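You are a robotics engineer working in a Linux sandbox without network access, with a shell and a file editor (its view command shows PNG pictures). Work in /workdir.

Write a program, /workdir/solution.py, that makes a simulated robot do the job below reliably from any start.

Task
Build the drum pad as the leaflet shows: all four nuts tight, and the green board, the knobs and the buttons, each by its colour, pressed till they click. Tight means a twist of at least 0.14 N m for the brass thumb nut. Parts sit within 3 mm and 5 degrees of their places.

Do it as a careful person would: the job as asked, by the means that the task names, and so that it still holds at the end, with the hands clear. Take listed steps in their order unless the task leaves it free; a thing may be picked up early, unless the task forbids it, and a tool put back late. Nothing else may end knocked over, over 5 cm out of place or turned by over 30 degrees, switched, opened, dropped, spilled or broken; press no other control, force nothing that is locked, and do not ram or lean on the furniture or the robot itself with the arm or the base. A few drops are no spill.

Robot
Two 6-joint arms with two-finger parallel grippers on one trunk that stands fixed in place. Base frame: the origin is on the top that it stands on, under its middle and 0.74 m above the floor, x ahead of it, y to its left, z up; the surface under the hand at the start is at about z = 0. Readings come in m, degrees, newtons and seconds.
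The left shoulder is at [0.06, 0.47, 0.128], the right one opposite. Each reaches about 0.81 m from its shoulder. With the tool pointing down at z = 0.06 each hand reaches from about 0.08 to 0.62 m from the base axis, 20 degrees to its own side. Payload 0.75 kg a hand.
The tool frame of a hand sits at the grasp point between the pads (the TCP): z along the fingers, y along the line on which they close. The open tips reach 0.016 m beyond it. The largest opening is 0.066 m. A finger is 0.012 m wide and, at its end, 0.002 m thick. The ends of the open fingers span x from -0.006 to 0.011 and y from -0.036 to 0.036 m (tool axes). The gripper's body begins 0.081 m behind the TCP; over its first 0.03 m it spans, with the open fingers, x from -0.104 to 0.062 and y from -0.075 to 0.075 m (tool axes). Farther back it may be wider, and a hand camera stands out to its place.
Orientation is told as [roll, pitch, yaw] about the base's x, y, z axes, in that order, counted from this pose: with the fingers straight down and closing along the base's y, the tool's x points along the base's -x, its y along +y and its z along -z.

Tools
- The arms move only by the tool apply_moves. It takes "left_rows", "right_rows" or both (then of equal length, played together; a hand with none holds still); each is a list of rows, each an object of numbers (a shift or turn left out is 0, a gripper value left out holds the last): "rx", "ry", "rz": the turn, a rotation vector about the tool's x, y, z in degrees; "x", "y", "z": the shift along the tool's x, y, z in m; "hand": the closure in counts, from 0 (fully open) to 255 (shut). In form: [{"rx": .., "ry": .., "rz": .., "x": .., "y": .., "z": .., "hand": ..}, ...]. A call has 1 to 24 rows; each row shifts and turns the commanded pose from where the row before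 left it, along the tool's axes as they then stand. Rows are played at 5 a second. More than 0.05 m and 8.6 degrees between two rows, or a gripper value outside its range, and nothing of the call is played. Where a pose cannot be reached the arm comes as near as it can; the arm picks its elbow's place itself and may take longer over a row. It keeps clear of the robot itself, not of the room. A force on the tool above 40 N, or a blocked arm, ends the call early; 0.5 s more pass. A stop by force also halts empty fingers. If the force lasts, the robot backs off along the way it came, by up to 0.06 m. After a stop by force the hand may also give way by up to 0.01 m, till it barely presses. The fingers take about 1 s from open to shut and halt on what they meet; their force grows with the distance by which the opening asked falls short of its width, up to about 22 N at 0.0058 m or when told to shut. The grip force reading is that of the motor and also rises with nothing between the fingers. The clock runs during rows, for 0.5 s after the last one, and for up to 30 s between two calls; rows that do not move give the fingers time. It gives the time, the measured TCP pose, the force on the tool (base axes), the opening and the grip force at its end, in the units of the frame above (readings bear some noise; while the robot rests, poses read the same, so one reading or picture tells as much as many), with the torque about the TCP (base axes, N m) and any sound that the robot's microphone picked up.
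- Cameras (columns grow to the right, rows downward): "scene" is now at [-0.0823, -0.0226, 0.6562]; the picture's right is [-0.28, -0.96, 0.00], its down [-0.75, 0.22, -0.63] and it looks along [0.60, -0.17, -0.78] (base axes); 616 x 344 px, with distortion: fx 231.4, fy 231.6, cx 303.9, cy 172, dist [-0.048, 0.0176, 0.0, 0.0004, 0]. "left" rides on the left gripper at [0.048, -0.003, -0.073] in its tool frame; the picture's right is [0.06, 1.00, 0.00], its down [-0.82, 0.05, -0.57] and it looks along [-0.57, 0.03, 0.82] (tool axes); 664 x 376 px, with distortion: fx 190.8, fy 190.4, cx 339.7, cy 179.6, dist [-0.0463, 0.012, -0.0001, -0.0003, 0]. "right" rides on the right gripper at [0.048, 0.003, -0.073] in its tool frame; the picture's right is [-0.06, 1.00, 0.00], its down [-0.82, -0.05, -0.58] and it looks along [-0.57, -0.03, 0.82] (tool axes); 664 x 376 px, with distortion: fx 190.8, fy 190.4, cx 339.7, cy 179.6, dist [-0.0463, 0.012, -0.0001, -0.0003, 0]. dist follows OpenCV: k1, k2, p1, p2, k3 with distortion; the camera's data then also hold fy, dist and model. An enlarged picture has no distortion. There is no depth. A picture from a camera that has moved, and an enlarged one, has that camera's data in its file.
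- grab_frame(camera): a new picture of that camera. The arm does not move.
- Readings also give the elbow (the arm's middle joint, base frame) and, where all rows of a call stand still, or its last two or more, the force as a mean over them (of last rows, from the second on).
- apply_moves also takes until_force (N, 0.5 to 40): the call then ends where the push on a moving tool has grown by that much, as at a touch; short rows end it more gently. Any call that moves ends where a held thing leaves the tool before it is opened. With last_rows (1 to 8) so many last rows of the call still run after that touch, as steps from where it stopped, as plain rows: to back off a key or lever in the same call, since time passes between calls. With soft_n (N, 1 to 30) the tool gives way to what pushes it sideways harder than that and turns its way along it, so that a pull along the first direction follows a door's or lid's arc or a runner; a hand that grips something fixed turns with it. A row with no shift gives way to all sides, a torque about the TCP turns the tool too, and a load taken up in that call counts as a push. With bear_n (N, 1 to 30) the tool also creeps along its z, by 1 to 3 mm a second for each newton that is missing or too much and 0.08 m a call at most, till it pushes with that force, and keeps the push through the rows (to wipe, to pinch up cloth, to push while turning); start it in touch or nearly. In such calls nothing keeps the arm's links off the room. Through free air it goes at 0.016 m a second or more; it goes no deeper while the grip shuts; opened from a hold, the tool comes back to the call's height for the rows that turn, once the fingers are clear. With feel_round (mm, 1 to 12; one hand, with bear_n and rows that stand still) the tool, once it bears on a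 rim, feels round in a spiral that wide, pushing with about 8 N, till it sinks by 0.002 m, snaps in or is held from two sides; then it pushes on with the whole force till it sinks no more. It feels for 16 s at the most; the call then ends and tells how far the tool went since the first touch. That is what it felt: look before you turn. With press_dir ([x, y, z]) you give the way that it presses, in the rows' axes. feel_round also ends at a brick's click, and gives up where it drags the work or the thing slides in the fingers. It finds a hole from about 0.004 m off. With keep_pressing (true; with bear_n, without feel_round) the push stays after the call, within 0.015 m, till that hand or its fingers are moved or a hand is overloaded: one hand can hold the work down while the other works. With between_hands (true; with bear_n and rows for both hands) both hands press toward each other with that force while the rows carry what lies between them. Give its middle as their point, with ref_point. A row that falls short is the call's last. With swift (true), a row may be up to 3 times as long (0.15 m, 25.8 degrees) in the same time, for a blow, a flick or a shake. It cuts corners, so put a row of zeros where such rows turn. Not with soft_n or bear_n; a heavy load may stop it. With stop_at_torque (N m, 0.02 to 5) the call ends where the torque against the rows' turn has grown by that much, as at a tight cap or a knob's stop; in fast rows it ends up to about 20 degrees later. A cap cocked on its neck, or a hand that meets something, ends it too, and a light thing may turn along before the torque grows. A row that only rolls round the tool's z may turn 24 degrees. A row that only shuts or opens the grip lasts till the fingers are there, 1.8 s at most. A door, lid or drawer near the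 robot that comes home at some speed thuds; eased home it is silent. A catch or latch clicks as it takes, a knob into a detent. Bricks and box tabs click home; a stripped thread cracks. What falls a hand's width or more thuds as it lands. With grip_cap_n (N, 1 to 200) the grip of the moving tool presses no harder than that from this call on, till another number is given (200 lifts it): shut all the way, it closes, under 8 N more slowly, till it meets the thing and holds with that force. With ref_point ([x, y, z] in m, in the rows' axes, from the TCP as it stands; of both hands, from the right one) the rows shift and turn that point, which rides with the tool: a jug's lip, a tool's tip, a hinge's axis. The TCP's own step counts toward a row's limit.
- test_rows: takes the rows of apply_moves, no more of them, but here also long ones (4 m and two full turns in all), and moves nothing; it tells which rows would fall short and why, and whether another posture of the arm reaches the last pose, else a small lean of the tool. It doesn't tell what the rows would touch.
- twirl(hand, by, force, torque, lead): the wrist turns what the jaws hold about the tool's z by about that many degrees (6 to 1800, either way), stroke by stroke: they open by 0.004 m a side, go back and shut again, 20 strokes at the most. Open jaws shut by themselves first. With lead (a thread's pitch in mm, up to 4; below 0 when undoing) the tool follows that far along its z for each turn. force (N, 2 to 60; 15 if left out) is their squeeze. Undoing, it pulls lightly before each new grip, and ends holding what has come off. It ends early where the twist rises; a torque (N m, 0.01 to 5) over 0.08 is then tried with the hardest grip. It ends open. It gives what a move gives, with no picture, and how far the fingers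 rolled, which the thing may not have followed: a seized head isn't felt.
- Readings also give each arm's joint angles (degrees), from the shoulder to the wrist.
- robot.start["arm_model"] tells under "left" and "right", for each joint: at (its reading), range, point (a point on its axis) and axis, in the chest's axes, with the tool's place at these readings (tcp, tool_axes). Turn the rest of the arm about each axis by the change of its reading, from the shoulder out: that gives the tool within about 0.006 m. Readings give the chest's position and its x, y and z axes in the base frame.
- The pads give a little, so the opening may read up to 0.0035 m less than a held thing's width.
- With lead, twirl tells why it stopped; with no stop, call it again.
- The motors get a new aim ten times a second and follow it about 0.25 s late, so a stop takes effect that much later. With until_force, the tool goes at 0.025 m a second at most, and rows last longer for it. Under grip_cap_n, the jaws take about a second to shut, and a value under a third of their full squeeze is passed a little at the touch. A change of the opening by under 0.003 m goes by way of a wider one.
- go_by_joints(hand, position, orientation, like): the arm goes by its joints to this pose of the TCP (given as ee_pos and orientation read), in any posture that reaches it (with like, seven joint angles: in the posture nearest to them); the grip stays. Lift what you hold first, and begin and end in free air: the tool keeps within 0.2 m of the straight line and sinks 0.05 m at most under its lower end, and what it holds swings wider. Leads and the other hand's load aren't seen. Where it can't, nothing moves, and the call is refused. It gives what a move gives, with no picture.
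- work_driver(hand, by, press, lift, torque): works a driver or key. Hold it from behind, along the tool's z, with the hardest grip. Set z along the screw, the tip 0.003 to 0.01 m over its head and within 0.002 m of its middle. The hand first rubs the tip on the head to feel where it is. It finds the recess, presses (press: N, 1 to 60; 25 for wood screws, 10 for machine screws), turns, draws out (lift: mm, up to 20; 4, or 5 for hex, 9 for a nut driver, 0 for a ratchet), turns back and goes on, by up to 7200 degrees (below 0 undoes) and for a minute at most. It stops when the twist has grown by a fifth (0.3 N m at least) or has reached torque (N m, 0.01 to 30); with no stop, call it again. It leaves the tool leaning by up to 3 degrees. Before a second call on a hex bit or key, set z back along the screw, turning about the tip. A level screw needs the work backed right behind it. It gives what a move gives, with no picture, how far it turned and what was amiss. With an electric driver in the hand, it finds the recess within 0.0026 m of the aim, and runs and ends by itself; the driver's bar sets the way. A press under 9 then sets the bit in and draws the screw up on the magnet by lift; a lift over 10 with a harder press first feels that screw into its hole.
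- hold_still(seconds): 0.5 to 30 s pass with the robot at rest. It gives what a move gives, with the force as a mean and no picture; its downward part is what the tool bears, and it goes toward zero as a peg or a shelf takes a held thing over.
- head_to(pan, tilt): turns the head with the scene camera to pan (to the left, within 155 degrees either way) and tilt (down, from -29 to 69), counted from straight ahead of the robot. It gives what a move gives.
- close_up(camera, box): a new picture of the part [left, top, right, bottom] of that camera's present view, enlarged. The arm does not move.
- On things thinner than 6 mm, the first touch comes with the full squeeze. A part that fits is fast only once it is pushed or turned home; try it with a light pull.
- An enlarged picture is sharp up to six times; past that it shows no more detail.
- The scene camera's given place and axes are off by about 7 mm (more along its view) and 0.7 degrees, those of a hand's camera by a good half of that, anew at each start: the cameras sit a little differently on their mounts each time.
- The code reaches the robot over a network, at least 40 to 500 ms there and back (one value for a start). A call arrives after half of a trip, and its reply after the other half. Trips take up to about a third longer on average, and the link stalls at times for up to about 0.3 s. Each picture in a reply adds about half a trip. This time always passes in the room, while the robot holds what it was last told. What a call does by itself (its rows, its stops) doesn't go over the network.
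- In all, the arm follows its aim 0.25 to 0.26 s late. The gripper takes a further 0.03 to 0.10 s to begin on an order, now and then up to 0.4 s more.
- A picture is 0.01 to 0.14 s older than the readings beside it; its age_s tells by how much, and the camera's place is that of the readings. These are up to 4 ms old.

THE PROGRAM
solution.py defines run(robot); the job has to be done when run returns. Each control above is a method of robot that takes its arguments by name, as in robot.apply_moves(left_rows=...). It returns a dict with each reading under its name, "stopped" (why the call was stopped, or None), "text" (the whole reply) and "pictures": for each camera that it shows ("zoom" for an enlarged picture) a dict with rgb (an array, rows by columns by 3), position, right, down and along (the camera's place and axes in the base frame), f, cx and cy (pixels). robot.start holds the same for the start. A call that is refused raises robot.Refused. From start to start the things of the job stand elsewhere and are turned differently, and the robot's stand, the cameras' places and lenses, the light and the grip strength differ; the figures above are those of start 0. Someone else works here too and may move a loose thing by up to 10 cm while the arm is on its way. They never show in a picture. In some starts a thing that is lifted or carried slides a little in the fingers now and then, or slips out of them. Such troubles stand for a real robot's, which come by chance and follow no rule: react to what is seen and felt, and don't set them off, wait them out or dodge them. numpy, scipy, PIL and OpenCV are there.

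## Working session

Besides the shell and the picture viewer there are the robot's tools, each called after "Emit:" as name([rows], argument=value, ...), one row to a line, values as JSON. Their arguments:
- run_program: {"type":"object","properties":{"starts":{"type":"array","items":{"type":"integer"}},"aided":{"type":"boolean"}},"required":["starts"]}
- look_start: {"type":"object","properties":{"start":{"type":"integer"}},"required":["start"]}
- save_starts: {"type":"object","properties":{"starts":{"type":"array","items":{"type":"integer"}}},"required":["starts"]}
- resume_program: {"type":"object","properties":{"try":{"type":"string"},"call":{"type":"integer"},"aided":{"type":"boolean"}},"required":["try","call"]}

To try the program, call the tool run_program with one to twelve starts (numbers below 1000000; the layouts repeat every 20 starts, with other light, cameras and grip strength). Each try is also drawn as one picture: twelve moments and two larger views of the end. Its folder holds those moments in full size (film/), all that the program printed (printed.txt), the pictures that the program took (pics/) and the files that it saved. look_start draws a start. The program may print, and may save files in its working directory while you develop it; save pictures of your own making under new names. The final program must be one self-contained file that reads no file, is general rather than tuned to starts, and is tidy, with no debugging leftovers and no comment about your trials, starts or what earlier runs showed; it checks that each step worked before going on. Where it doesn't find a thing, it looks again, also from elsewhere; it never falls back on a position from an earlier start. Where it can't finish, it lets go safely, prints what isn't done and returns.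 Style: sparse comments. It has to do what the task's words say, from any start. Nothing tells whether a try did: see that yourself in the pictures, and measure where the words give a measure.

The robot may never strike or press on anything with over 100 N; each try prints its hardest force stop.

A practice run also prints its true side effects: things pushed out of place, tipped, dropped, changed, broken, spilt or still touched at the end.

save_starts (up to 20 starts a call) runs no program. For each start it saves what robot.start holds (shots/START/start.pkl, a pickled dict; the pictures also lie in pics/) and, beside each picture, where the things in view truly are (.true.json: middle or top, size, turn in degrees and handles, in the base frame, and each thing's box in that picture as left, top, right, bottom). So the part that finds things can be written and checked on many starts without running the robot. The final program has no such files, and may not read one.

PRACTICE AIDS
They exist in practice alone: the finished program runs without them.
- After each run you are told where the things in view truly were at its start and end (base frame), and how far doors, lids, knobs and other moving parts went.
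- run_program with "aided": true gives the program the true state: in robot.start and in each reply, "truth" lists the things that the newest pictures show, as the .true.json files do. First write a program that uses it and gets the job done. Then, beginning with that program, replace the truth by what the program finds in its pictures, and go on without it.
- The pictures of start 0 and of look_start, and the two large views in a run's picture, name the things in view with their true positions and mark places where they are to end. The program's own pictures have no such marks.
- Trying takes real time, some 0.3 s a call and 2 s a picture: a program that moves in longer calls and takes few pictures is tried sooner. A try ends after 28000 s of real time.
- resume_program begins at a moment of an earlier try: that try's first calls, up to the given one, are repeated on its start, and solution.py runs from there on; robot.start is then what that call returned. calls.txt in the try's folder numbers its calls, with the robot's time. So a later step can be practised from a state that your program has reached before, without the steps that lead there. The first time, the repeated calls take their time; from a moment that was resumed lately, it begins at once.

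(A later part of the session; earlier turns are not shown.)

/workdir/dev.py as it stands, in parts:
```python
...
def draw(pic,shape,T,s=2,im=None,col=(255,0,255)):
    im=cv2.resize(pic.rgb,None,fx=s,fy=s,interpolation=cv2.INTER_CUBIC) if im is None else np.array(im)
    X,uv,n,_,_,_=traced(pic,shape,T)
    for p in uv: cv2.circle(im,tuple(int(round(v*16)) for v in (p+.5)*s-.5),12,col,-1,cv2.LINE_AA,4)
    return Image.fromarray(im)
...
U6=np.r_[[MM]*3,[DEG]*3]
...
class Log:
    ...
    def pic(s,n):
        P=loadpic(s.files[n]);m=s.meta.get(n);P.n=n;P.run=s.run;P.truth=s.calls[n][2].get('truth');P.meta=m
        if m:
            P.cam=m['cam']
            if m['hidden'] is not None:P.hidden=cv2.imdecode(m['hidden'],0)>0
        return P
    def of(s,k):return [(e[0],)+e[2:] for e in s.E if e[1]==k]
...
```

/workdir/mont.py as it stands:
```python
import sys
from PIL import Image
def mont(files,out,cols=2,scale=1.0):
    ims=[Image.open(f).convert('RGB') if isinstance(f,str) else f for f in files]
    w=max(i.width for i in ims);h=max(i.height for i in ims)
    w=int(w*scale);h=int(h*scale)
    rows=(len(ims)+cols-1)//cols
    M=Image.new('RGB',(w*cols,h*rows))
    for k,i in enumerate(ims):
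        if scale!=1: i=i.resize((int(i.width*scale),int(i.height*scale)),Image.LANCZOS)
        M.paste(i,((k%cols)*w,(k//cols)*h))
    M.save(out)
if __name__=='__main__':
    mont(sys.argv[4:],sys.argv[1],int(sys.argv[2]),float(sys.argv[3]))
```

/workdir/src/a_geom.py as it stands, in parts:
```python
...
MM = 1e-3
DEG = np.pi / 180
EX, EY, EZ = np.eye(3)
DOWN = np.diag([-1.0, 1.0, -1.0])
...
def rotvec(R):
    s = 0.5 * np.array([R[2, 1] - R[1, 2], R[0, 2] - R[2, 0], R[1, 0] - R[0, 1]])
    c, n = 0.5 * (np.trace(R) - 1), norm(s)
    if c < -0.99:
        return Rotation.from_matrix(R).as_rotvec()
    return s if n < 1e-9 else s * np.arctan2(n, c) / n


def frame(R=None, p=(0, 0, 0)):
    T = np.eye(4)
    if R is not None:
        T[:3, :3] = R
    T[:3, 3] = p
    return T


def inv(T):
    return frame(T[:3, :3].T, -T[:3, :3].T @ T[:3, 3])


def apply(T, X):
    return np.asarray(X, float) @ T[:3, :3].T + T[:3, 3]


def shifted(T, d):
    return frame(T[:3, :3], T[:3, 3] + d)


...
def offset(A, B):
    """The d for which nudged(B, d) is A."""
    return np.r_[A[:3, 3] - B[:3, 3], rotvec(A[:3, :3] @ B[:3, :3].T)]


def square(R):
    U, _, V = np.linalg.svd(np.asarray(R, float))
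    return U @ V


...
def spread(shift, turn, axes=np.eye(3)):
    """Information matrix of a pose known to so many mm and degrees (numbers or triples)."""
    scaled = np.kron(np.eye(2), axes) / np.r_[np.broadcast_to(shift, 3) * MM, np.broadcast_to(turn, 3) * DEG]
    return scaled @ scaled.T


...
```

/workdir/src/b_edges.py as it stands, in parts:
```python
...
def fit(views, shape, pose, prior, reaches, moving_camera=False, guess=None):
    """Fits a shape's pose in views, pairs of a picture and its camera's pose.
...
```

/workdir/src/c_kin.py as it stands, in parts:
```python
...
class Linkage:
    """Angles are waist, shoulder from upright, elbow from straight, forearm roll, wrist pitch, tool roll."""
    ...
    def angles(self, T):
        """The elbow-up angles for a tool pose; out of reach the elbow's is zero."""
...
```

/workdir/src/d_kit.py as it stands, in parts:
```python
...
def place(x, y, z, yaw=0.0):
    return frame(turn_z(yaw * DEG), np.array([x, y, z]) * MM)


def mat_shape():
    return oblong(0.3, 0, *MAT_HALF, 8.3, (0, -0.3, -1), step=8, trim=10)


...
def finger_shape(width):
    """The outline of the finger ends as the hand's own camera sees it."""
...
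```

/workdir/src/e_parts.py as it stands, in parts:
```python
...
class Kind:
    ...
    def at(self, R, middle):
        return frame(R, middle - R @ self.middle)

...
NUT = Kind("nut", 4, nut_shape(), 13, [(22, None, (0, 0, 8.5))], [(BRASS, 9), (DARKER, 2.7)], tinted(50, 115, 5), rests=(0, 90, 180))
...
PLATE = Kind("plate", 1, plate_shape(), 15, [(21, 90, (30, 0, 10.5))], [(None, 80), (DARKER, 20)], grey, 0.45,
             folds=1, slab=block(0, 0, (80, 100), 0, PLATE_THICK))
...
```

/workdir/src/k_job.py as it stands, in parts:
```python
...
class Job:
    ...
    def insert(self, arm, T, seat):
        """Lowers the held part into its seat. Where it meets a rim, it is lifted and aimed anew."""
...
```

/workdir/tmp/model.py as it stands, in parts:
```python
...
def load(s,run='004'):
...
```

```bash
cd /workdir; for s in 61 63; do echo == $s; awk '/placed back left nut/,0' runs/020_start$s/say.txt | grep -v -E "  creep|look" | cut -c1-140 | sed 's/ twist//; s/ tilt 0$//' ; done
```

```text
== 61
174 223 ===== placed back left nut
177 228 nut 0.52 [0.8 0.8 61.2] 0.54 ERR[0.3 0.5 -1.3] tilt 0/0 foot 63
181 236   turn 308.84 0.069 20.90 [-0.1 1.3 7.7] 157.50 TRUE[65.0 85.0 69.0] yaw 24
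185 240 nut 0.57 [1.1 0.6 60.9] 0.40 ERR[0.6 0.3 -1.6] tilt 0/0 foot 62
188 248   turn 316.36 0.089 21.20 [-0.1 1.7 8.3] 157.17 TRUE[65.0 85.0 68.0] yaw 69
192 252 nut 0.56 [1.3 0.3 60.4] 0.25 ERR[0.8 0.0 -1.1] tilt 0/0 foot 61
196 259   turn 315.44 0.082 20.90 [2.4 2.1 8.6] 157.19 TRUE[64.0 86.0 67.0] yaw 115
200 264 nut 0.55 [0.5 0.9 59.7] 0.45 ERR[1.9 -0.4 -0.8] tilt 0/0 foot 61
205 274   turn 315.83 0.144 20.90 [11.0 4.0 7.8] 157.47 TRUE[56.0 91.0 67.0] yaw 173
209 279 nut 0.44 [-5.5 3.8 61.9] 0.70 ERR[3.0 -2.4 1.4] tilt 0/0 foot 60
209 279 TROUBLE the nut isn't on its stud
209 279 ===== back left nut 1
213 286 case 0.76 [-4.6 2.9 0.0 0.0 -0.0 2.9]
219 286 note
219 286 ===== placed back left nut
222 293 nut 0.54 [1.4 0.1 59.2] 0.23 ERR[1.3 0.1 -1.3] tilt 0/0 foot 60
226 298   turn 45.14 0.071 20.60 [3.5 2.0 9.7] -106.35 TRUE[56.0 91.0 66.0] yaw 136
227 299   turn 45.14 0.086 20.60 [3.4 0.4 9.5] -61.40 TRUE[56.0 92.0 66.0] yaw 92
228 300   turn 45.14 0.037 20.60 [1.6 0.3 9.5] -16.33 TRUE[55.0 93.0 66.0] yaw 47
229 301   turn 45.14 0.043 20.60 [1.5 2.0 9.5] 29.24 TRUE[55.0 93.0 66.0] yaw 1
230 302   turn 45.14 0.073 20.60 [2.2 2.8 9.2] 74.18 TRUE[55.0 93.0 66.0] yaw -44
231 303   turn 45.14 0.082 20.60 [3.3 3.0 9.0] 119.47 TRUE[55.0 93.0 66.0] yaw -89
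232 304   turn 45.14 0.076 20.60 [4.5 2.3 8.9] 164.50 TRUE[55.0 93.0 66.0] yaw -134
236 309 nut 0.57 [0.6 0.5 58.3] 0.83 ERR[1.5 -1.5 -1.2] tilt 0/0 foot 59
241 315   turn 45.14 0.100 20.60 [1.0 1.0 11.6] -113.95 TRUE[55.0 93.0 66.0] yaw -179
242 316   turn 45.14 0.094 20.60 [0.4 0.3 11.6] -68.95 TRUE[55.0 93.0 66.0] yaw 136
243 317   turn 45.14 0.072 20.60 [-0.8 0.5 11.5] -23.93 TRUE[54.0 93.0 66.0] yaw 91
244 318   turn 45.14 0.076 20.60 [-1.3 1.2 11.5] 21.61 TRUE[54.0 93.0 65.0] yaw 45
245 319   turn 45.14 0.060 20.60 [-1.3 2.1 11.3] 66.41 TRUE[54.0 93.0 65.0] yaw 0
246 320   turn 45.14 0.090 20.60 [-0.6 2.7 11.2] 111.59 TRUE[54.0 93.0 65.0] yaw -45
247 321   turn 45.14 0.089 20.60 [0.7 2.7 11.0] 156.75 TRUE[54.0 93.0 65.0] yaw -90
251 325 nut 0.51 [0.4 0.4 57.9] 0.61 ERR[2.3 -1.5 -0.6] tilt 0/0 foot 59
256 331   turn 45.14 0.035 20.90 [1.3 1.4 11.0] -112.75 TRUE[54.0 93.0 65.0] yaw -135
257 332   turn 45.14 0.034 20.90 [1.0 0.4 10.8] -67.66 TRUE[54.0 93.0 65.0] yaw -179
258 333   turn 45.14 0.039 20.90 [-0.1 0.3 11.0] -22.26 TRUE[54.0 93.0 65.0] yaw 136
259 334   turn 45.14 0.050 20.90 [-0.9 0.8 11.1] 22.75 TRUE[54.0 93.0 65.0] yaw 91
260 335   turn 45.14 0.102 20.90 [-1.1 1.9 10.9] 68.21 TRUE[54.0 93.0 65.0] yaw 45
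261 336   turn 45.14 0.097 20.90 [-0.7 2.7 10.6] 113.41 TRUE[54.0 93.0 65.0] yaw 0
262 337   turn 45.14 0.214 20.60 [-0.4 2.6 10.6] 157.91 TRUE[54.0 93.0 64.0] yaw -40
266 342 nut 0.53 [0.6 0.5 57.0] 0.48 ERR[2.6 -1.4 -0.5] tilt 0/0 foot 58
269 346   turn 14.00 0.229 20.90 [5.6 1.9 11.7] -144.94 TRUE[54.0 93.0 64.0] yaw -52
270 347   turn 14.00 0.160 20.60 [7.4 1.5 11.8] -130.81 TRUE[54.0 93.0 64.0] yaw -52
271 347   turn 14.00 0.291 20.60 [9.2 1.0 11.7] -117.12 TRUE[54.0 93.0 64.0] yaw -55
275 349 nut 0.57 [0.5 0.8 56.4] 0.37 ERR[2.5 -1.2 -1.1] tilt 0/0 foot 58
280 355   turn 14.00 0.350 20.60 [7.0 1.8 13.1] -145.08 TRUE[54.0 93.0 64.0] yaw -59
281 356   turn 14.00 0.176 20.60 [9.4 1.7 12.8] -130.76 TRUE[54.0 93.0 64.0] yaw -60
282 357   turn 14.00 0.190 19.70 [12.0 1.3 12.9] -116.48 TRUE[54.0 93.0 64.0] yaw -60
286 359 nut 0.54 [0.6 0.4 56.5] 0.49 ERR[2.6 -1.6 -1.0] tilt 0/0 foot 58
287 361s [6.0 15.3 8.4 21.6 27.4 10.1 11.5] 0.08
287 361 ===== front left nut 0
== 63
262 322 ===== placed back left nut
265 328 nut 0.53 [0.9 0.7 61.2] 0.08 ERR[0.4 0.5 -1.3] tilt 0/0 foot 63
269 336   turn 307.93 0.091 20.80 [-1.3 0.9 5.7] 157.22 TRUE[65.0 85.0 69.0] yaw -5
273 341 nut 0.57 [0.1 -0.5 60.5] 0.29 ERR[-0.3 -0.7 -2.0] tilt 0/0 foot 62
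278 352   turn 316.08 0.089 20.80 [-1.5 1.7 10.7] 157.12 TRUE[65.0 85.0 68.0] yaw 53
282 356 nut 0.56 [-0.2 -0.1 59.2] 0.82 ERR[-0.6 -0.4 -2.3] tilt 0/0 foot 61
287 362   turn 45.14 0.098 20.80 [2.7 1.3 8.2] -112.15 TRUE[65.0 85.0 68.0] yaw 8
288 363   turn 45.14 0.100 20.80 [1.9 -1.8 8.2] -67.60 TRUE[63.0 87.0 68.0] yaw -37
289 364   turn 45.14 0.110 20.80 [-0.4 -1.4 8.1] -22.43 TRUE[62.0 87.0 68.0] yaw -81
290 365   turn 45.14 0.058 20.80 [-1.6 0.6 8.1] 22.97 TRUE[62.0 87.0 68.0] yaw -127
291 366   turn 45.14 0.030 20.80 [-0.6 2.9 7.9] 68.25 TRUE[62.0 87.0 67.0] yaw -172
292 368   turn 45.14 0.120 20.80 [1.6 3.4 8.0] 112.85 TRUE[62.0 87.0 67.0] yaw 144
293 368   turn 45.14 0.081 20.80 [3.5 2.3 8.0] 158.20 TRUE[62.0 87.0 67.0] yaw 99
297 373 nut 0.54 [-1.4 0.9 59.2] 0.12 ERR[1.2 -1.3 -1.3] tilt 0/0 foot 61
302 379   turn 45.14 0.051 20.30 [2.5 0.5 13.5] -113.70 TRUE[62.0 87.0 67.0] yaw 54
303 380   turn 45.14 0.061 20.50 [0.5 -2.5 13.5] -68.90 TRUE[60.0 89.0 67.0] yaw 9
304 381   turn 45.14 0.070 20.30 [-1.6 -1.3 13.5] -23.59 TRUE[60.0 89.0 67.0] yaw -36
305 382   turn 45.14 0.091 20.30 [-2.7 1.1 13.9] 21.41 TRUE[60.0 89.0 67.0] yaw -81
306 383   turn 45.14 0.061 20.50 [-1.2 3.4 13.8] 66.74 TRUE[60.0 89.0 67.0] yaw -127
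307 384   turn 45.14 0.081 20.50 [1.4 4.1 13.9] 111.83 TRUE[60.0 89.0 67.0] yaw -172
308 385   turn 45.14 0.062 20.30 [3.6 2.8 13.6] 157.07 TRUE[60.0 89.0 67.0] yaw 143
312 390 nut 0.48 [-2.0 1.2 59.1] 0.96 ERR[2.5 -2.9 -1.4] tilt 0/0 foot 60
317 396   turn 45.14 0.109 20.80 [0.6 -0.3 9.1] -112.84 TRUE[60.0 89.0 66.0] yaw 98
318 397   turn 45.14 0.077 20.80 [-0.8 -1.1 9.0] -67.72 TRUE[60.0 89.0 66.0] yaw 53
319 398   turn 45.14 0.100 20.80 [-2.7 -0.8 9.0] -22.82 TRUE[60.0 89.0 66.0] yaw 8
320 399   turn 45.14 0.069 20.80 [-3.7 0.8 8.9] 22.35 TRUE[60.0 89.0 66.0] yaw -37
321 400   turn 45.14 0.080 20.80 [-3.3 2.6 8.9] 67.48 TRUE[60.0 89.0 66.0] yaw -82
322 401   turn 45.14 0.059 20.80 [-1.7 3.5 8.8] 112.87 TRUE[60.0 89.0 66.0] yaw -127
323 402   turn 45.14 0.099 20.80 [0.2 3.1 8.7] 158.28 TRUE[60.0 89.0 66.0] yaw -173
327 407 nut 0.55 [-1.8 0.8 58.4] 0.95 ERR[2.7 -3.3 -1.1] tilt 0/0 foot 59
332 413   turn 45.14 0.057 20.30 [-0.6 0.1 9.8] -113.87 TRUE[60.0 89.0 66.0] yaw 144
333 414   turn 45.14 0.049 20.30 [-2.3 -1.0 9.6] -68.66 TRUE[60.0 89.0 66.0] yaw 98
334 416   turn 45.14 0.120 20.30 [-3.8 -0.8 9.3] -23.32 TRUE[60.0 89.0 66.0] yaw 53
335 417   turn 45.14 0.079 20.30 [-4.9 0.8 9.3] 21.55 TRUE[60.0 89.0 65.0] yaw 8
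336 418   turn 45.14 0.078 20.30 [-4.8 2.8 9.4] 66.70 TRUE[60.0 89.0 65.0] yaw -37
337 419   turn 45.14 0.060 20.30 [-3.0 4.0 9.4] 111.84 TRUE[60.0 89.0 65.0] yaw -82
338 420   turn 45.14 0.067 20.30 [-1.3 3.5 9.1] 157.02 TRUE[60.0 89.0 65.0] yaw -127
342 424 nut 0.48 [-1.3 0.1 58.0] 0.84 ERR[3.2 -4.0 -0.5] tilt 0/0 foot 59
346 430   turn 45.14 0.048 20.80 [0.6 -0.5 11.3] -112.86 TRUE[60.0 89.0 65.0] yaw -141
347 431   turn 45.14 0.090 20.80 [-1.3 -1.5 11.0] -67.12 TRUE[60.0 89.0 65.0] yaw 174
348 432   turn 45.14 0.077 20.80 [-3.5 -1.0 10.9] -22.53 TRUE[60.0 89.0 65.0] yaw 129
349 433   turn 45.14 0.078 20.80 [-4.9 1.1 11.1] 22.77 TRUE[60.0 89.0 65.0] yaw 84
350 434   turn 45.14 0.049 20.80 [-4.2 3.4 11.0] 67.82 TRUE[60.0 89.0 65.0] yaw 39
351 435   turn 45.14 0.110 20.80 [-1.8 4.3 10.8] 112.77 TRUE[60.0 89.0 65.0] yaw -6
352 436   turn 45.14 0.099 20.80 [0.3 3.6 10.7] 157.95 TRUE[60.0 89.0 64.0] yaw -51
356 440 nut 0.52 [-1.1 0.1 57.0] 0.74 ERR[3.4 -4.0 -0.5] tilt 0/0 foot 58
361 447   turn 45.14 0.349 20.80 [1.6 -0.5 12.9] -113.72 TRUE[60.0 89.0 64.0] yaw -88
365 449 nut 0.50 [-1.1 0.6 56.4] 0.37 ERR[3.4 -3.6 -1.1] tilt 0/0 foot 58
370 455   turn 14.00 0.391 20.50 [7.5 1.0 11.8] -145.14 TRUE[60.0 89.0 64.0] yaw -88
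371 456   turn 14.00 0.160 20.00 [10.2 0.7 11.8] -130.61 TRUE[60.0 89.0 64.0] yaw -88
372 457   turn 14.00 0.137 19.00 [12.6 0.1 11.9] -116.65 TRUE[60.0 89.0 64.0] yaw -88
376 459 nut 0.55 [-1.0 0.1 56.3] 0.32 ERR[3.5 -4.0 -1.2] tilt 0/0 foot 58
380 463   turn 14.00 0.350 20.50 [5.4 1.0 14.0] -144.59 TRUE[60.0 89.0 64.0] yaw -89
381 464   turn 14.00 0.170 20.80 [6.8 0.7 14.4] -130.03 TRUE[60.0 89.0 64.0] yaw -89
382 465   turn 14.00 0.388 20.30 [7.1 -0.2 14.4] -116.42 TRUE[60.0 89.0 64.0] yaw -89
386 467 nut 0.54 [-1.0 0.0 55.8] 0.07 ERR[3.6 -4.2 -1.7] tilt 0/0 foot 58
387 469s [6.0 31.2 8.2 5.8 27.1 9.2 30.9] 0.08
387 469 ===== front left nut 0
```

```bash
cd /workdir; for s in 65 67; do echo == $s; awk '/placed back left nut/,0' runs/020_start$s/say.txt | grep -v -E "  creep|look" | cut -c1-140 | sed 's/ twist//; s/ tilt 0$//' | grep -v "turn 45.14 0.[01][0-9][0-9] 20.80" | head -60; done; grep -h -A14 CRASH runs/020_start67/say.txt runs/020_start55/say.txt | grep -v '\^' | head -50
```

```text
== 65
205 360 ===== placed back left nut
208 366 nut 0.51 [0.8 0.8 60.7] 0.14 ERR[0.5 0.6 -1.8] tilt 0/0 foot 63
214 383   turn 306.84 0.062 20.70 [0.1 1.6 8.9] 157.31 TRUE[65.0 85.0 69.0] yaw 176
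218 388 nut 0.53 [0.9 0.4 60.5] 0.16 ERR[0.6 0.2 -2.0] tilt 0/0 foot 62
220 397   turn 314.87 0.122 20.70 [-0.6 1.8 7.9] 156.35 TRUE[65.0 85.0 68.0] yaw -124
224 402 nut 0.52 [1.0 0.5 59.8] 0.38 ERR[0.7 0.3 -1.7] tilt 0/0 foot 61
226 410   turn 315.24 0.031 21.50 [1.0 1.5 8.2] 157.82 TRUE[65.0 85.0 67.0] yaw -77
230 416 nut 0.53 [1.1 0.1 59.3] 0.41 ERR[0.8 -0.1 -1.2] tilt 0/0 foot 61
235 425   turn 45.14 0.081 20.30 [1.5 0.0 10.1] -114.36 TRUE[65.0 85.0 67.0] yaw -121
236 427   turn 45.14 0.150 20.30 [0.6 -0.7 10.0] -68.96 TRUE[65.0 85.0 67.0] yaw -167
240 430 nut 0.53 [1.1 0.1 58.9] 0.36 ERR[0.8 -0.1 -1.6] tilt 0/0 foot 61
244 437   turn 14.00 0.053 20.70 [5.7 0.8 10.5] -143.48 TRUE[65.0 85.0 67.0] yaw 180
245 438   turn 14.00 0.079 20.70 [6.5 -0.6 10.6] -129.32 TRUE[64.0 86.0 67.0] yaw 165
246 439   turn 14.00 0.131 20.70 [6.3 -1.3 10.6] -115.60 TRUE[64.0 86.0 67.0] yaw 151
250 442 nut 0.53 [-0.0 1.1 58.7] 0.32 ERR[0.7 -0.0 -1.8] tilt 0/0 foot 60
253 448   turn 45.14 0.122 20.70 [1.6 0.3 11.3] -114.10 TRUE[64.0 86.0 67.0] yaw 109
254 449   turn 45.14 0.072 20.70 [1.0 -0.2 11.2] -69.05 TRUE[64.0 86.0 67.0] yaw 64
255 451   turn 45.14 0.073 20.70 [0.2 -0.2 11.2] -23.78 TRUE[64.0 86.0 67.0] yaw 19
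256 452   turn 45.14 0.102 20.70 [-0.4 0.4 11.1] 21.46 TRUE[64.0 86.0 67.0] yaw -26
257 454   turn 45.14 0.143 20.70 [-0.4 1.2 11.0] 66.56 TRUE[64.0 86.0 66.0] yaw -70
261 459 nut 0.50 [0.1 0.6 58.7] 0.45 ERR[0.8 -0.5 -0.8] tilt 0/0 foot 60
265 466   turn 14.00 0.122 20.70 [5.2 0.9 10.1] -143.72 TRUE[64.0 86.0 66.0] yaw -84
266 467   turn 14.00 0.112 20.70 [5.3 0.2 10.2] -129.45 TRUE[64.0 86.0 66.0] yaw -98
267 468   turn 14.00 0.110 20.70 [5.1 -0.2 10.2] -115.58 TRUE[64.0 86.0 66.0] yaw -112
271 472 nut 0.52 [-0.0 1.0 58.1] 0.10 ERR[0.7 -0.2 -1.4] tilt 0/0 foot 60
276 481   turn 45.14 0.106 20.30 [-1.2 0.2 11.7] -113.74 TRUE[64.0 86.0 66.0] yaw -157
277 482   turn 45.14 0.069 20.30 [-2.0 -0.5 11.7] -68.70 TRUE[64.0 86.0 66.0] yaw 158
278 483   turn 45.14 0.141 20.30 [-2.8 -0.6 11.4] -23.87 TRUE[64.0 86.0 66.0] yaw 114
282 487 nut 0.48 [0.3 0.8 57.7] 0.32 ERR[1.0 -0.4 -1.8] tilt 0/0 foot 60
286 494   turn 14.00 0.142 21.10 [4.9 0.7 10.4] -143.82 TRUE[64.0 86.0 66.0] yaw 101
287 496   turn 14.00 0.143 20.70 [4.6 0.3 10.5] -129.77 TRUE[64.0 86.0 66.0] yaw 86
288 497   turn 14.00 0.114 20.70 [4.5 -0.2 10.5] -115.82 TRUE[64.0 86.0 66.0] yaw 73
292 500 nut 0.54 [0.0 1.1 57.4] 0.10 ERR[0.7 -0.1 -2.1] tilt 0/0 foot 59
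297 509   turn 14.00 0.101 20.70 [4.5 0.9 12.3] -144.86 TRUE[64.0 86.0 66.0] yaw 59
298 510   turn 14.00 0.101 20.70 [4.7 0.4 12.4] -130.90 TRUE[63.0 86.0 66.0] yaw 45
299 511   turn 14.00 0.095 20.70 [4.6 0.1 12.6] -117.02 TRUE[63.0 86.0 66.0] yaw 31
303 514 nut 0.51 [0.1 1.1 57.2] 0.12 ERR[1.8 -0.1 -2.3] tilt 0/0 foot 59
308 523   turn 45.14 0.157 19.90 [-3.4 -0.1 11.9] -113.47 TRUE[63.0 86.0 66.0] yaw -14
312 526 nut 0.48 [0.1 1.0 57.1] 0.04 ERR[1.8 -0.2 -2.4] tilt 0/0 foot 59
315 532   turn 14.00 0.122 20.70 [5.4 0.7 13.0] -144.25 TRUE[63.0 86.0 66.0] yaw -27
316 533   turn 14.00 0.132 20.70 [5.2 0.4 12.8] -129.71 TRUE[63.0 86.0 66.0] yaw -42
317 534   turn 14.00 0.133 20.70 [5.1 -0.0 13.0] -116.04 TRUE[63.0 86.0 66.0] yaw -56
321 537 nut 0.54 [-0.1 1.1 56.9] 0.27 ERR[1.7 -0.2 -2.6] tilt 0/0 foot 59
326 546   turn 14.00 0.122 20.70 [3.9 1.1 12.5] -144.74 TRUE[63.0 86.0 66.0] yaw -69
327 547   turn 14.00 0.082 20.70 [3.8 0.6 12.2] -130.81 TRUE[63.0 86.0 66.0] yaw -82
328 548   turn 14.00 0.094 20.70 [3.8 0.1 12.2] -116.96 TRUE[63.0 86.0 66.0] yaw -95
332 552 nut 0.54 [0.0 1.1 56.8] 0.09 ERR[1.7 -0.1 -2.7] tilt 0/0 foot 59
337 560   turn 45.14 0.118 21.10 [0.8 0.2 13.0] -113.42 TRUE[63.0 86.0 66.0] yaw -139
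338 562   turn 45.14 0.101 21.10 [-0.1 -0.7 13.0] -68.44 TRUE[63.0 86.0 65.0] yaw 176
339 563   turn 45.14 0.109 21.10 [-1.3 -0.5 13.0] -23.30 TRUE[63.0 86.0 65.0] yaw 130
340 565   turn 45.14 0.130 21.10 [-2.1 0.6 13.0] 22.40 TRUE[63.0 86.0 65.0] yaw 85
341 566   turn 45.14 0.072 21.10 [-2.0 1.9 13.0] 67.41 TRUE[63.0 86.0 65.0] yaw 40
342 568   turn 45.14 0.160 21.10 [-0.9 2.6 12.9] 112.60 TRUE[63.0 86.0 65.0] yaw -6
343 569   turn 45.14 0.102 21.10 [0.4 2.3 12.9] 157.22 TRUE[63.0 86.0 65.0] yaw -50
347 574 nut 0.45 [0.3 0.8 56.5] 0.41 ERR[2.0 -0.4 -2.0] tilt 0/0 foot 58
352 583   turn 45.14 0.120 20.30 [2.7 -0.8 10.0] -113.09 TRUE[63.0 87.0 65.0] yaw -95
353 585   turn 45.14 0.088 20.30 [0.5 -2.4 10.0] -68.00 TRUE[62.0 87.0 65.0] yaw -140
354 586   turn 45.14 0.111 20.30 [-2.0 -1.1 10.0] -22.61 TRUE[62.0 87.0 65.0] yaw 175
355 587   turn 45.14 0.117 20.30 [-2.5 1.5 10.1] 22.24 TRUE[62.0 87.0 65.0] yaw 130
356 589   turn 45.14 0.418 20.70 [-1.6 3.6 10.2] 66.67 TRUE[62.0 87.0 64.0] yaw 89
== 67
180 247 ===== placed back left nut
183 253 nut 0.58 [1.0 0.3 61.6] 0.35 ERR[0.5 0.0 -0.9] tilt 0/0 foot 63
189 265   turn 307.69 0.058 21.30 [-0.2 -2.2 8.8] 157.03 TRUE[65.0 85.0 69.0] yaw -103
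193 270 nut 0.62 [1.2 0.1 61.1] 0.42 ERR[0.7 -0.1 -1.4] tilt 0/0 foot 62
197 277   turn 314.73 0.061 21.00 [0.5 -1.8 10.1] 157.06 TRUE[65.0 85.0 68.0] yaw -60
201 282 nut 0.56 [1.3 -0.1 60.5] 0.23 ERR[0.8 -0.4 -1.0] tilt 0/0 foot 61
206 293   turn 315.83 0.084 21.00 [7.7 -0.3 8.8] 157.08 TRUE[62.0 87.0 67.0] yaw -7
210 297 nut 0.54 [-1.1 1.2 60.4] 1.04 ERR[1.4 -0.9 -0.1] tilt 1/0 foot 61
214 305   turn 315.40 0.061 21.30 [0.5 -0.5 8.2] 157.28 TRUE[62.0 88.0 67.0] yaw 44
218 310 nut 0.49 [0.1 0.8 60.4] 0.36 ERR[2.6 -2.4 -0.1] tilt 0/0 foot 60
223 319   turn 316.10 0.044 20.70 [0.9 -0.3 10.4] 157.68 TRUE[62.0 88.0 66.0] yaw 85
227 323 nut 0.49 [0.7 -0.0 60.2] 0.43 ERR[3.3 -3.2 0.7] tilt 0/0 foot 59
232 333   turn 316.30 0.063 21.30 [1.2 0.5 9.1] 157.19 TRUE[62.0 88.0 65.0] yaw 130
236 338 nut 0.53 [1.0 -0.4 59.6] 0.24 ERR[3.5 -3.6 1.1] tilt 0/0 foot 59
241 346   turn 314.97 0.167 21.30 [-0.4 1.1 9.2] 157.03 TRUE[62.0 88.0 64.0] yaw -176
245 351 nut 0.51 [1.4 -0.6 58.9] 0.77 ERR[3.9 -3.7 1.4] tilt 0/0 foot 58
248 354   turn 14.00 0.280 20.70 [3.8 -2.7 10.9] -144.51 TRUE[62.0 88.0 64.0] yaw 178
249 355   turn 14.00 0.214 21.00 [4.7 -3.4 10.7] -130.45 TRUE[62.0 88.0 64.0] yaw 174
250 356   turn 14.00 0.131 20.70 [5.7 -3.5 11.0] -115.96 TRUE[62.0 88.0 64.0] yaw 174
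254 359 nut 0.52 [0.4 0.5 57.1] 0.75 ERR[3.0 -2.7 -0.4] tilt 0/0 foot 58
259 365   turn 14.00 0.165 20.70 [5.4 -2.1 12.5] -144.67 TRUE[62.0 88.0 64.0] yaw 174
260 365   turn 14.00 0.319 21.00 [6.9 -2.2 12.3] -131.20 TRUE[62.0 88.0 64.0] yaw 172
261 366   turn 14.00 0.271 20.20 [9.1 -2.2 12.4] -117.25 TRUE[62.0 88.0 64.0] yaw 172
265 368 nut 0.55 [0.7 0.5 56.9] 0.38 ERR[3.3 -2.7 -0.6] tilt 0/0 foot 58
266 370s [6.0 21.9 15.2 6.9 10.3 25.8 21.0] 0.06
266 370 ===== front left nut 0
94 132 CRASH Traceback (most recent call last):
  File "solution.py", line 2133, in g
    try: return f(*a, **k)
  File "solution.py", line 1995, in fill
    self.insert(*self.fetch(seat), seat)
  File "solution.py", line 1881, in fetch
    grip = self.approach(part, seat)
  File "solution.py", line 1822, in approach
    if not self.examine(arm, part):
  File "solution.py", line 1803, in examine
    bench.parts.remove(part)
--
156 208 CRASH Traceback (most recent call last):
  File "solution.py", line 2133, in g
    try: return f(*a, **k)
  File "solution.py", line 1995, in fill
    self.insert(*self.fetch(seat), seat)
  File "solution.py", line 1881, in fetch
    grip = self.approach(part, seat)
  File "solution.py", line 1822, in approach
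    if not self.examine(arm, part):
  File "solution.py", line 1803, in examine
    bench.parts.remove(part)
--
173 233 CRASH Traceback (most recent call last):
  File "solution.py", line 2133, in g
    try: return f(*a, **k)
  File "solution.py", line 2006, in recover
    self.bench.parts.remove(arm.held)
ValueError: list.remove(x): x not in list

173 233 TROUBLE crash
173 233 ===== battery 4
173 233 CRASH Traceback (most recent call last):
  File "solution.py", line 2133, in g
    try: return f(*a, **k)
  File "solution.py", line 2006, in recover
    self.bench.parts.remove(arm.held)
ValueError: list.remove(x): x not in list

173 233 TROUBLE crash
173 233 ===== battery 5
173 233 CRASH Traceback (most recent call last):
  File "solution.py", line 2133, in g
    try: return f(*a, **k)
  File "solution.py", line 2006, in recover
    self.bench.parts.remove(arm.held)
ValueError: list.remove(x): x not in list

173 233 TROUBLE crash
```

```bash
cd /workdir; awk '$1>=264 && $1<=290' runs/020_start69/say.txt | cut -c1-120; python3 - <<'EOF'
import sys;sys.path.insert(0,'/workdir')
from dev import *
L=Log('020_start69')
P={n:v for n,v in L.of('part')}
N=apply(P[268]['pose'],NUT.middle)
for n,v in L.of('move'):
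    if 264<=n<=277:print(n,apply(inv(v['pose']),N)/MM,v['q']/DEG,L.calls[n][2]['left_gripper_width'])
print(L.meta[267]['error']/np.r_[[DEG]*6,U6,U6])
ims=[]
for n in(267,268,189):
    p=L.pic(n);ims.append(draw(p,NUT.shape,inv(p.cam)@P[max(n,268) if n>200 else n]['pose'],1) if n!=267 else draw(p,mat_shape()+PLATE.shape.at(place(2.1,-.6,54.3,-.2)),inv(p.cam),1))
mont(ims,'tmp/a.png',2,1)
EOF
```

```text
264 344   turn 45.14 twist 0.159 20.50 [-0.9 -2.0 13.5] 156.99 TRUE[65.0 85.0 64.0] yaw 48 tilt 0
267 348 look left 1.53 0.77 158.93 [0.0 -0.2 -0.1 -0.0 -0.0 -0.1] True
268 348 nut 0.50 [1.5 -0.0 57.3] 0.27 ERR[0.9 -0.2 -0.2] tilt 0/0 foot 58
269 350   creep [-3.5 5.7 -3.5] miss [-0.9 -1.5 -1.7]
270 351   creep [0.9 1.5 1.7] miss [-0.0 0.5 0.1]
272 353   turn 14.00 twist 0.161 20.80 [4.8 -2.3 12.0] -143.76 TRUE[65.0 85.0 64.0] yaw 44 tilt 0
273 354   turn 14.00 twist 0.261 20.50 [5.4 -2.1 12.3] -129.88 TRUE[65.0 85.0 64.0] yaw 42 tilt 0
274 354   turn 14.00 twist 0.281 20.80 [6.4 -1.8 12.3] -115.83 TRUE[65.0 85.0 64.0] yaw 35 tilt 0
277 356 look left 1.53 0.79 145.23 [-0.1 -0.3 0.1 0.0 0.0 -0.1] True
278 356 nut 0.55 [1.5 0.4 56.8] 0.06 ERR[1.0 0.2 -0.7] tilt 0/0 foot 58
279 358   creep [-4.1 -3.0 -0.8] miss [0.9 1.1 0.6]
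280 359   creep [-0.9 -1.1 -0.6] miss [-0.5 -0.6 0.5]
281 361   creep [0.5 0.6 -0.5] miss [-0.4 -0.7 0.5]
283 362   turn 14.00 twist 0.290 20.80 [4.4 -2.1 12.7] -144.50 TRUE[65.0 85.0 64.0] yaw 35 tilt 0
284 363   turn 14.00 twist 0.150 20.80 [5.7 -2.0 12.7] -130.12 TRUE[65.0 85.0 64.0] yaw 35 tilt 0
285 364   turn 14.00 twist 0.319 20.50 [7.6 -1.8 12.8] -116.50 TRUE[65.0 85.0 64.0] yaw 34 tilt 0
288 366 look left 1.53 0.80 144.95 [-0.1 -0.2 -0.2 0.1 -0.0 -0.1] True
289 366 nut 0.55 [1.4 0.3 57.0] 0.02 ERR[0.8 0.1 -0.5] tilt 0/0 foot 58
290 368 twists [6.0 8.2 18.2 20.1 21.1 7.0 24.0] 0.08
290 368 ===== front left nut 0
264 [-0.63 -1.87 13.96] [-44.66  39.67  66.66   0.55  73.46 156.99] 0.0205
265 [-0.77 -1.93 15.06] [-44.65  39.63  66.5    0.54  73.65 157.59] 0.0314
266 [-2.74 -1.08 15.36] [ -44.65   39.69   66.34    0.36   73.49 -157.05] 0.0314
269 [ 3.43 -1.4  10.22] [ -44.41   39.47   67.73    0.39   73.18 -157.52] 0.0314
270 [ 5.02  0.12 12.01] [ -44.17   39.43   67.44    0.42   73.83 -157.29] 0.0314
271 [ 4.64 -2.12 11.97] [ -44.41   39.42   67.46    0.36   73.95 -157.31] 0.0208
272 [ 4.78 -2.27 11.98] [ -44.27   39.39   67.51    0.33   73.86 -143.76] 0.0208
273 [ 5.43 -2.05 12.29] [ -44.08   39.38   67.47    0.36   73.83 -129.88] 0.0205
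274 [ 6.44 -1.77 12.32] [ -43.83   39.39   67.44    0.33   73.65 -115.83] 0.0208
275 [ 6.35 -1.46 12.53] [ -43.84   39.39   67.41    0.38   73.59 -115.35] 0.0307
276 [ 5.73  2.77 12.76] [ -43.81   39.35   67.44    0.34   73.72 -156.81] 0.031
[ 0.05  0.56  0.28 -0.51  0.12  1.17  6.81 -2.66  2.14  0.01 -0.37  0.02  0.02  0.79 -0.08 -0.47 -0.13  0.01]
```

View /workdir/tmp/a.png

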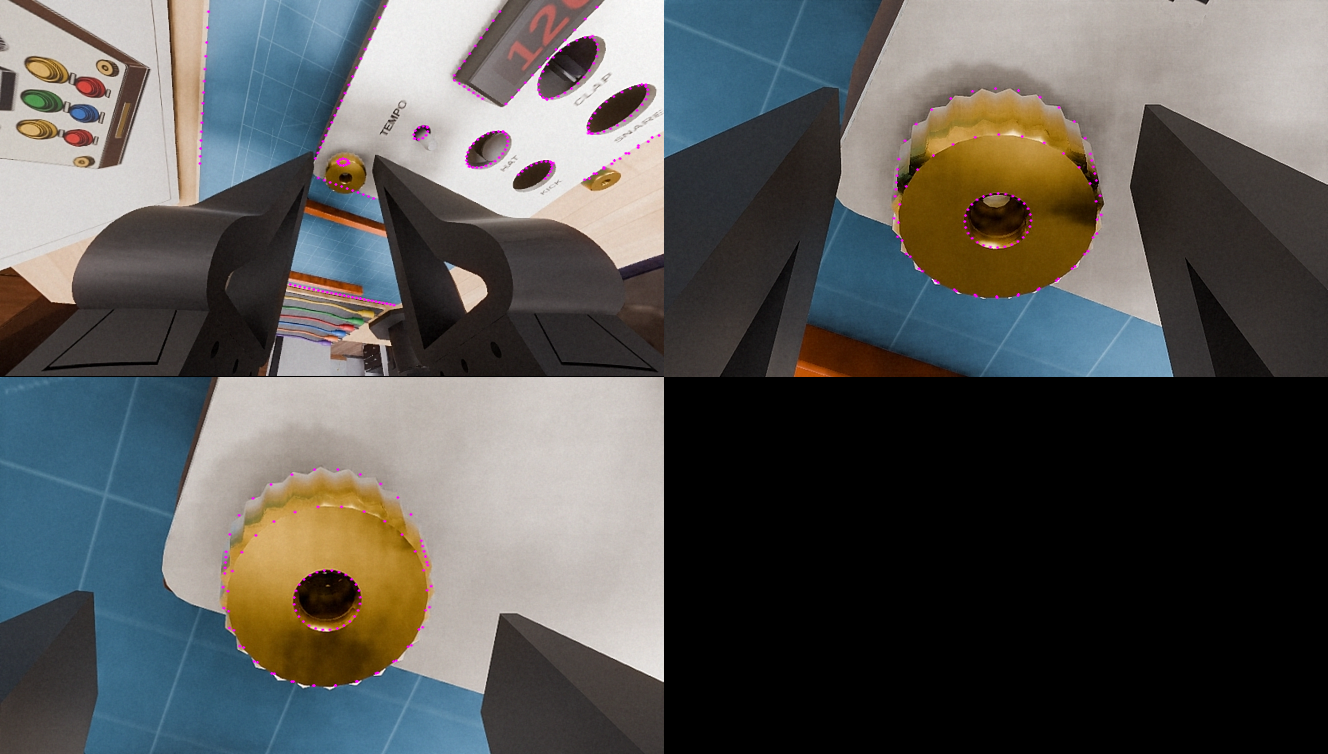

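```bash
cd /workdir; python3 - <<'EOF'
import sys;sys.path.insert(0,'/workdir')
from dev import *
for run in('020_start69','020_start61'):
  L=Log(run);ims=[]
  for n,m in L.meta.items():
    if m['side']=='left' and L.calls[n][0]=='close_up':
        p=L.pic(n);p.hidden=None
        f=max((fit([(p,np.eye(4))],finger_shape(m['width']),m['mount'],spread(3,.01),[20,10,6,4,2,2],True,shifted(m['mount'],EY*y*MM)) for y in(-2,0,2)),key=lambda f:f.count)
        k=max(k for k,v in L.of('move') if k<n);mv=dict(L.of('move'))[k]
        print(n,round(f.share,2),offset(f.pose,m['mount'])[:3]/MM,m['width'],m['q'][5]/DEG//1,(m['q']-mv['q'])/DEG)
EOF
```

```text
18 0.23 [ 1.28 -2.4   2.49] 0.0659 0.0 [ 0.14 -0.2   0.29  0.02 -0.11  0.13]
128 0.91 [-0.14  0.04  0.1 ] 0.0509 62.0 [ 0.06 -0.17  0.23 -0.01 -0.12  0.06]
134 0.68 [-0.11 -0.09 -0.39] 0.0214 62.0 [ 0.09 -0.15  0.15 -0.03 -0.05  0.12]
137 0.71 [ 0.18 -0.14 -1.  ] 0.0214 37.0 [ 0.03 -0.24  0.42 -0.04 -0.24  0.05]
147 0.7 [ 0.12 -0.15 -0.8 ] 0.0214 37.0 [ 0.05 -0.23  0.37 -0.03 -0.15  0.1 ]
153 0.94 [-0.06 -0.01 -0.31] 0.0314 37.0 [ 0.   -0.25  0.41 -0.   -0.25  0.05]
158 0.96 [ 0.13 -0.04 -0.43] 0.0525 -69.0 [ 0.09  0.05 -0.08 -0.02 -0.03  0.16]
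163 0.53 [-0.2  -0.06 -0.33] 0.0205 -66.0 [ 0.02  0.02 -0.06  0.    0.04  0.06]
167 0.55 [-0.17 -0.07 -0.38] 0.0205 -4.0 [-0.    0.05 -0.12  0.02  0.06 -0.03]
173 0.56 [-0.22 -0.07 -0.26] 0.0205 -4.0 [-0.01  0.   -0.11 -0.04  0.14 -0.04]
178 0.55 [-0.19 -0.08 -0.33] 0.0205 -4.0 [ 0.01  0.02 -0.06 -0.03  0.02  0.07]
181 0.56 [-0.18 -0.07 -0.33] 0.0205 -3.0 [ 0.04 -0.03 -0.01 -0.06 -0.02  0.05]
186 0.89 [ 0.15 -0.12 -0.8 ] 0.0307 -4.0 [-0.05 -0.01 -0.12  0.02  0.09 -0.05]
189 0.87 [ 0.1  -0.12 -0.47] 0.0346 -151.0 [ 0.3   0.24 -0.43 -0.11  0.18  0.34]
198 0.79 [-0.11 -0.08 -0.28] 0.0307 -158.0 [ 0.27  0.13 -0.16 -0.07 -0.08 -0.06]
205 0.77 [ 0.13 -0.12 -0.66] 0.0314 -157.0 [ 0.34  0.17 -0.31 -0.11  0.06  0.35]
214 0.8 [-0.15 -0.08 -0.2 ] 0.0307 -157.0 [ 0.31  0.09 -0.19 -0.13  0.22  0.03]
223 0.76 [ 0.24 -0.14 -0.93] 0.031 -158.0 [ 0.31  0.16 -0.25 -0.13  0.01  0.08]
238 0.76 [ 0.14 -0.12 -0.76] 0.031 -158.0 [ 0.26  0.05 -0.1  -0.03 -0.06 -0.17]
253 0.76 [-0.05 -0.1  -0.32] 0.0314 -158.0 [ 0.28  0.08 -0.19 -0.1  -0.05  0.06]
268 0.79 [ 0.04 -0.11 -0.51] 0.0314 -158.0 [ 0.27  0.08 -0.15  0.01  0.13 -0.16]
278 0.6 [ 0.14 -0.09 -0.83] 0.031 -158.0 [ 0.28  0.09 -0.15 -0.    0.06 -0.3 ]
289 0.63 [ 0.36 -0.1  -1.27] 0.0317 -158.0 [ 0.33  0.08 -0.21 -0.1   0.04  0.08]
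18 0.6 [-2.98  1.36 -1.61] 0.0661 -1.0 [-0.27  0.05 -0.03  0.05 -0.09 -0.26]
118 0.94 [-0.19  0.09  0.63] 0.051 63.0 [-0.05  0.03 -0.04 -0.03  0.01 -0.02]
123 0.85 [-0.92 -0.01  2.43] 0.0215 63.0 [ 0.02  0.    0.02 -0.06 -0.03  0.01]
126 0.89 [-0.97 -0.03  2.61] 0.0215 38.0 [-0.06  0.01 -0.02 -0.04 -0.07 -0.06]
133 0.86 [-0.97 -0.03  2.62] 0.0215 38.0 [-0.01  0.03 -0.05 -0.02 -0.01 -0.04]
138 0.86 [-0.96 -0.02  2.54] 0.0215 38.0 [-0.04 -0.04  0.09 -0.02 -0.11 -0.05]
143 0.85 [-0.94 -0.03  2.57] 0.0215 38.0 [-0.04  0.07 -0.14 -0.    0.07 -0.09]
149 0.93 [-0.44  0.1   1.12] 0.0313 37.0 [-0.03  0.02 -0.07  0.02  0.03 -0.03]
154 0.53 [ 0.09  0.09 -0.49] 0.0525 -7.0 [ 0.01 -0.05  0.1  -0.02 -0.04 -0.05]
159 0.47 [-0.1  -0.03 -0.24] 0.0209 0.0 [ 0.01 -0.    0.03 -0.01 -0.03 -0.03]
163 0.56 [-0.1  -0.04 -0.11] 0.0209 -15.0 [ 0.12 -0.13  0.18 -0.12 -0.01  0.12]
169 0.59 [-0.14 -0.04  0.05] 0.0209 -14.0 [ 0.09 -0.11  0.12 -0.04 -0.02  0.08]
174 0.91 [-0.   -0.02 -0.31] 0.031 -14.0 [ 0.09 -0.14  0.2  -0.11 -0.06  0.07]
177 0.92 [ 0.08 -0.05 -0.59] 0.0351 -152.0 [-0.09 -0.44  0.72 -0.18 -0.39 -0.07]
185 0.77 [-0.21 -0.04  0.19] 0.0307 -158.0 [-0.13 -0.37  0.62 -0.12 -0.18 -0.61]
192 0.85 [-0.02 -0.06 -0.31] 0.0313 -158.0 [-0.1  -0.41  0.7  -0.12 -0.35 -0.37]
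200 0.83 [-0.22 -0.04  0.17] 0.0307 -158.0 [-0.07 -0.45  0.71 -0.21 -0.36 -0.33]
209 0.82 [ 0.14 -0.05 -0.68] 0.031 -158.0 [-0.1  -0.43  0.69 -0.17 -0.32 -0.51]
222 0.9 [-0.16 -0.05  0.06] 0.0348 -152.0 [-0.06 -0.52  0.82 -0.2  -0.4  -0.03]
236 0.84 [-0.18 -0.03  0.07] 0.0304 -158.0 [-0.1  -0.38  0.71 -0.19 -0.35 -0.45]
251 0.87 [ 0.   -0.06 -0.38] 0.0307 -158.0 [-0.16 -0.4   0.68 -0.11 -0.4  -0.51]
266 0.85 [ 0.11 -0.06 -0.62] 0.0307 -158.0 [-0.11 -0.43  0.72 -0.14 -0.38 -0.37]
275 0.87 [-0.22 -0.03  0.21] 0.0313 -158.0 [-0.12 -0.44  0.72 -0.2  -0.35 -0.42]
286 0.88 [-0.12 -0.04 -0.04] 0.0307 -158.0 [-0.12 -0.36  0.56 -0.18 -0.29 -0.4 ]
```

```bash
cd /workdir; python3 - <<'EOF'
import sys;sys.path.insert(0,'/workdir')
from dev import *
for run in('020_start69','020_start61','020_start65','020_start63'):
  L=Log(run)
  for side in('left','right'):
    A=[];y=[];ws=[]
    for n,m in L.meta.items():
      if m['side']==side:
        d=json.load(open(L.files[n]+'.json'));C=frame(square(np.array([d['right'],d['down'],d['along']]).T),d['position'])
        k=max(k for k,v in L.calls.items() if k<n and side+'_ee_pos' in v[2]);r=L.calls[k][2]
        R=Rotation.from_euler('xyz',r[side+'_orientation'],degrees=True).as_matrix()@DOWN
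        A.append(np.hstack([R,np.eye(3)]));y.append(C[:3,3]-r[side+'_ee_pos']);ws.append(R.T@C[:3,:3])
    x=np.linalg.lstsq(np.vstack(A),np.concatenate(y),rcond=None)[0];res=np.array(y)-np.array(A)@x
    print(run,side,x/MM,res.std(0)/MM,np.abs(res).max(0)/MM,np.std([rotvec(ws[0].T@w) for w in ws],0)/DEG)
print([k for k in L.calls[n][2]])
print(L.calls[k][2]['right_joint angles'],Linkage(L.start,'right').angles(frame(R,r['right_ee_pos']))/DEG)
print(L.start['chest position'],L.start['right_ee_pos'],Linkage(L.start,'right').first_pose[:3,3]/MM)
EOF
```

```text
020_start69 left [ 47.76  -2.98 -73.42   1.02   0.8   -0.19] [0.18 0.2  0.17] [0.47 0.37 0.49] [0.07 0.12 0.14]
020_start69 right [ 47.54   2.9  -72.93   0.45  -1.15   0.31] [0.17 0.21 0.23] [0.35 0.51 0.61] [0.03 0.05 0.03]
020_start61 left [ 47.72  -2.96 -72.91  -1.03   0.36   0.3 ] [0.14 0.19 0.13] [0.32 0.36 0.38] [0.07 0.14 0.11]
020_start61 right [ 47.61   2.91 -73.25   0.42   0.95   0.06] [0.14 0.12 0.16] [0.3  0.26 0.31] [0.05 0.04 0.04]
020_start65 left [ 47.73  -2.99 -72.87   0.01  -1.06   0.41] [0.23 0.2  0.29] [0.67 0.74 1.32] [0.1  0.1  0.15]
020_start65 right [ 47.68   2.79 -73.13  -1.03   0.31   0.09] [0.17 0.16 0.34] [0.39 0.41 1.04] [0.05 0.04 0.03]
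020_start63 left [ 47.71  -2.91 -72.94  -0.89  -0.26   0.27] [0.18 0.2  0.19] [0.55 0.43 0.39] [0.05 0.11 0.09]
020_start63 right [ 47.91   2.93 -72.81   0.01   0.95   0.44] [0.19 0.17 0.18] [0.54 0.35 0.42] [0.05 0.05 0.04]
['stopped', 'text', '5.03 times; it has an f, cx and cy of its own', 'truth']
[55.0, 37.5, 0.0, 62.0, 2.7, 79.1, 55.1] [54.98 48.67 50.84  2.65 79.   55.14]
[0.0001, -0.0, 0.128] [0.3632, -0.3962, 0.2703] [ 363.5 -396.1  270.3]
```

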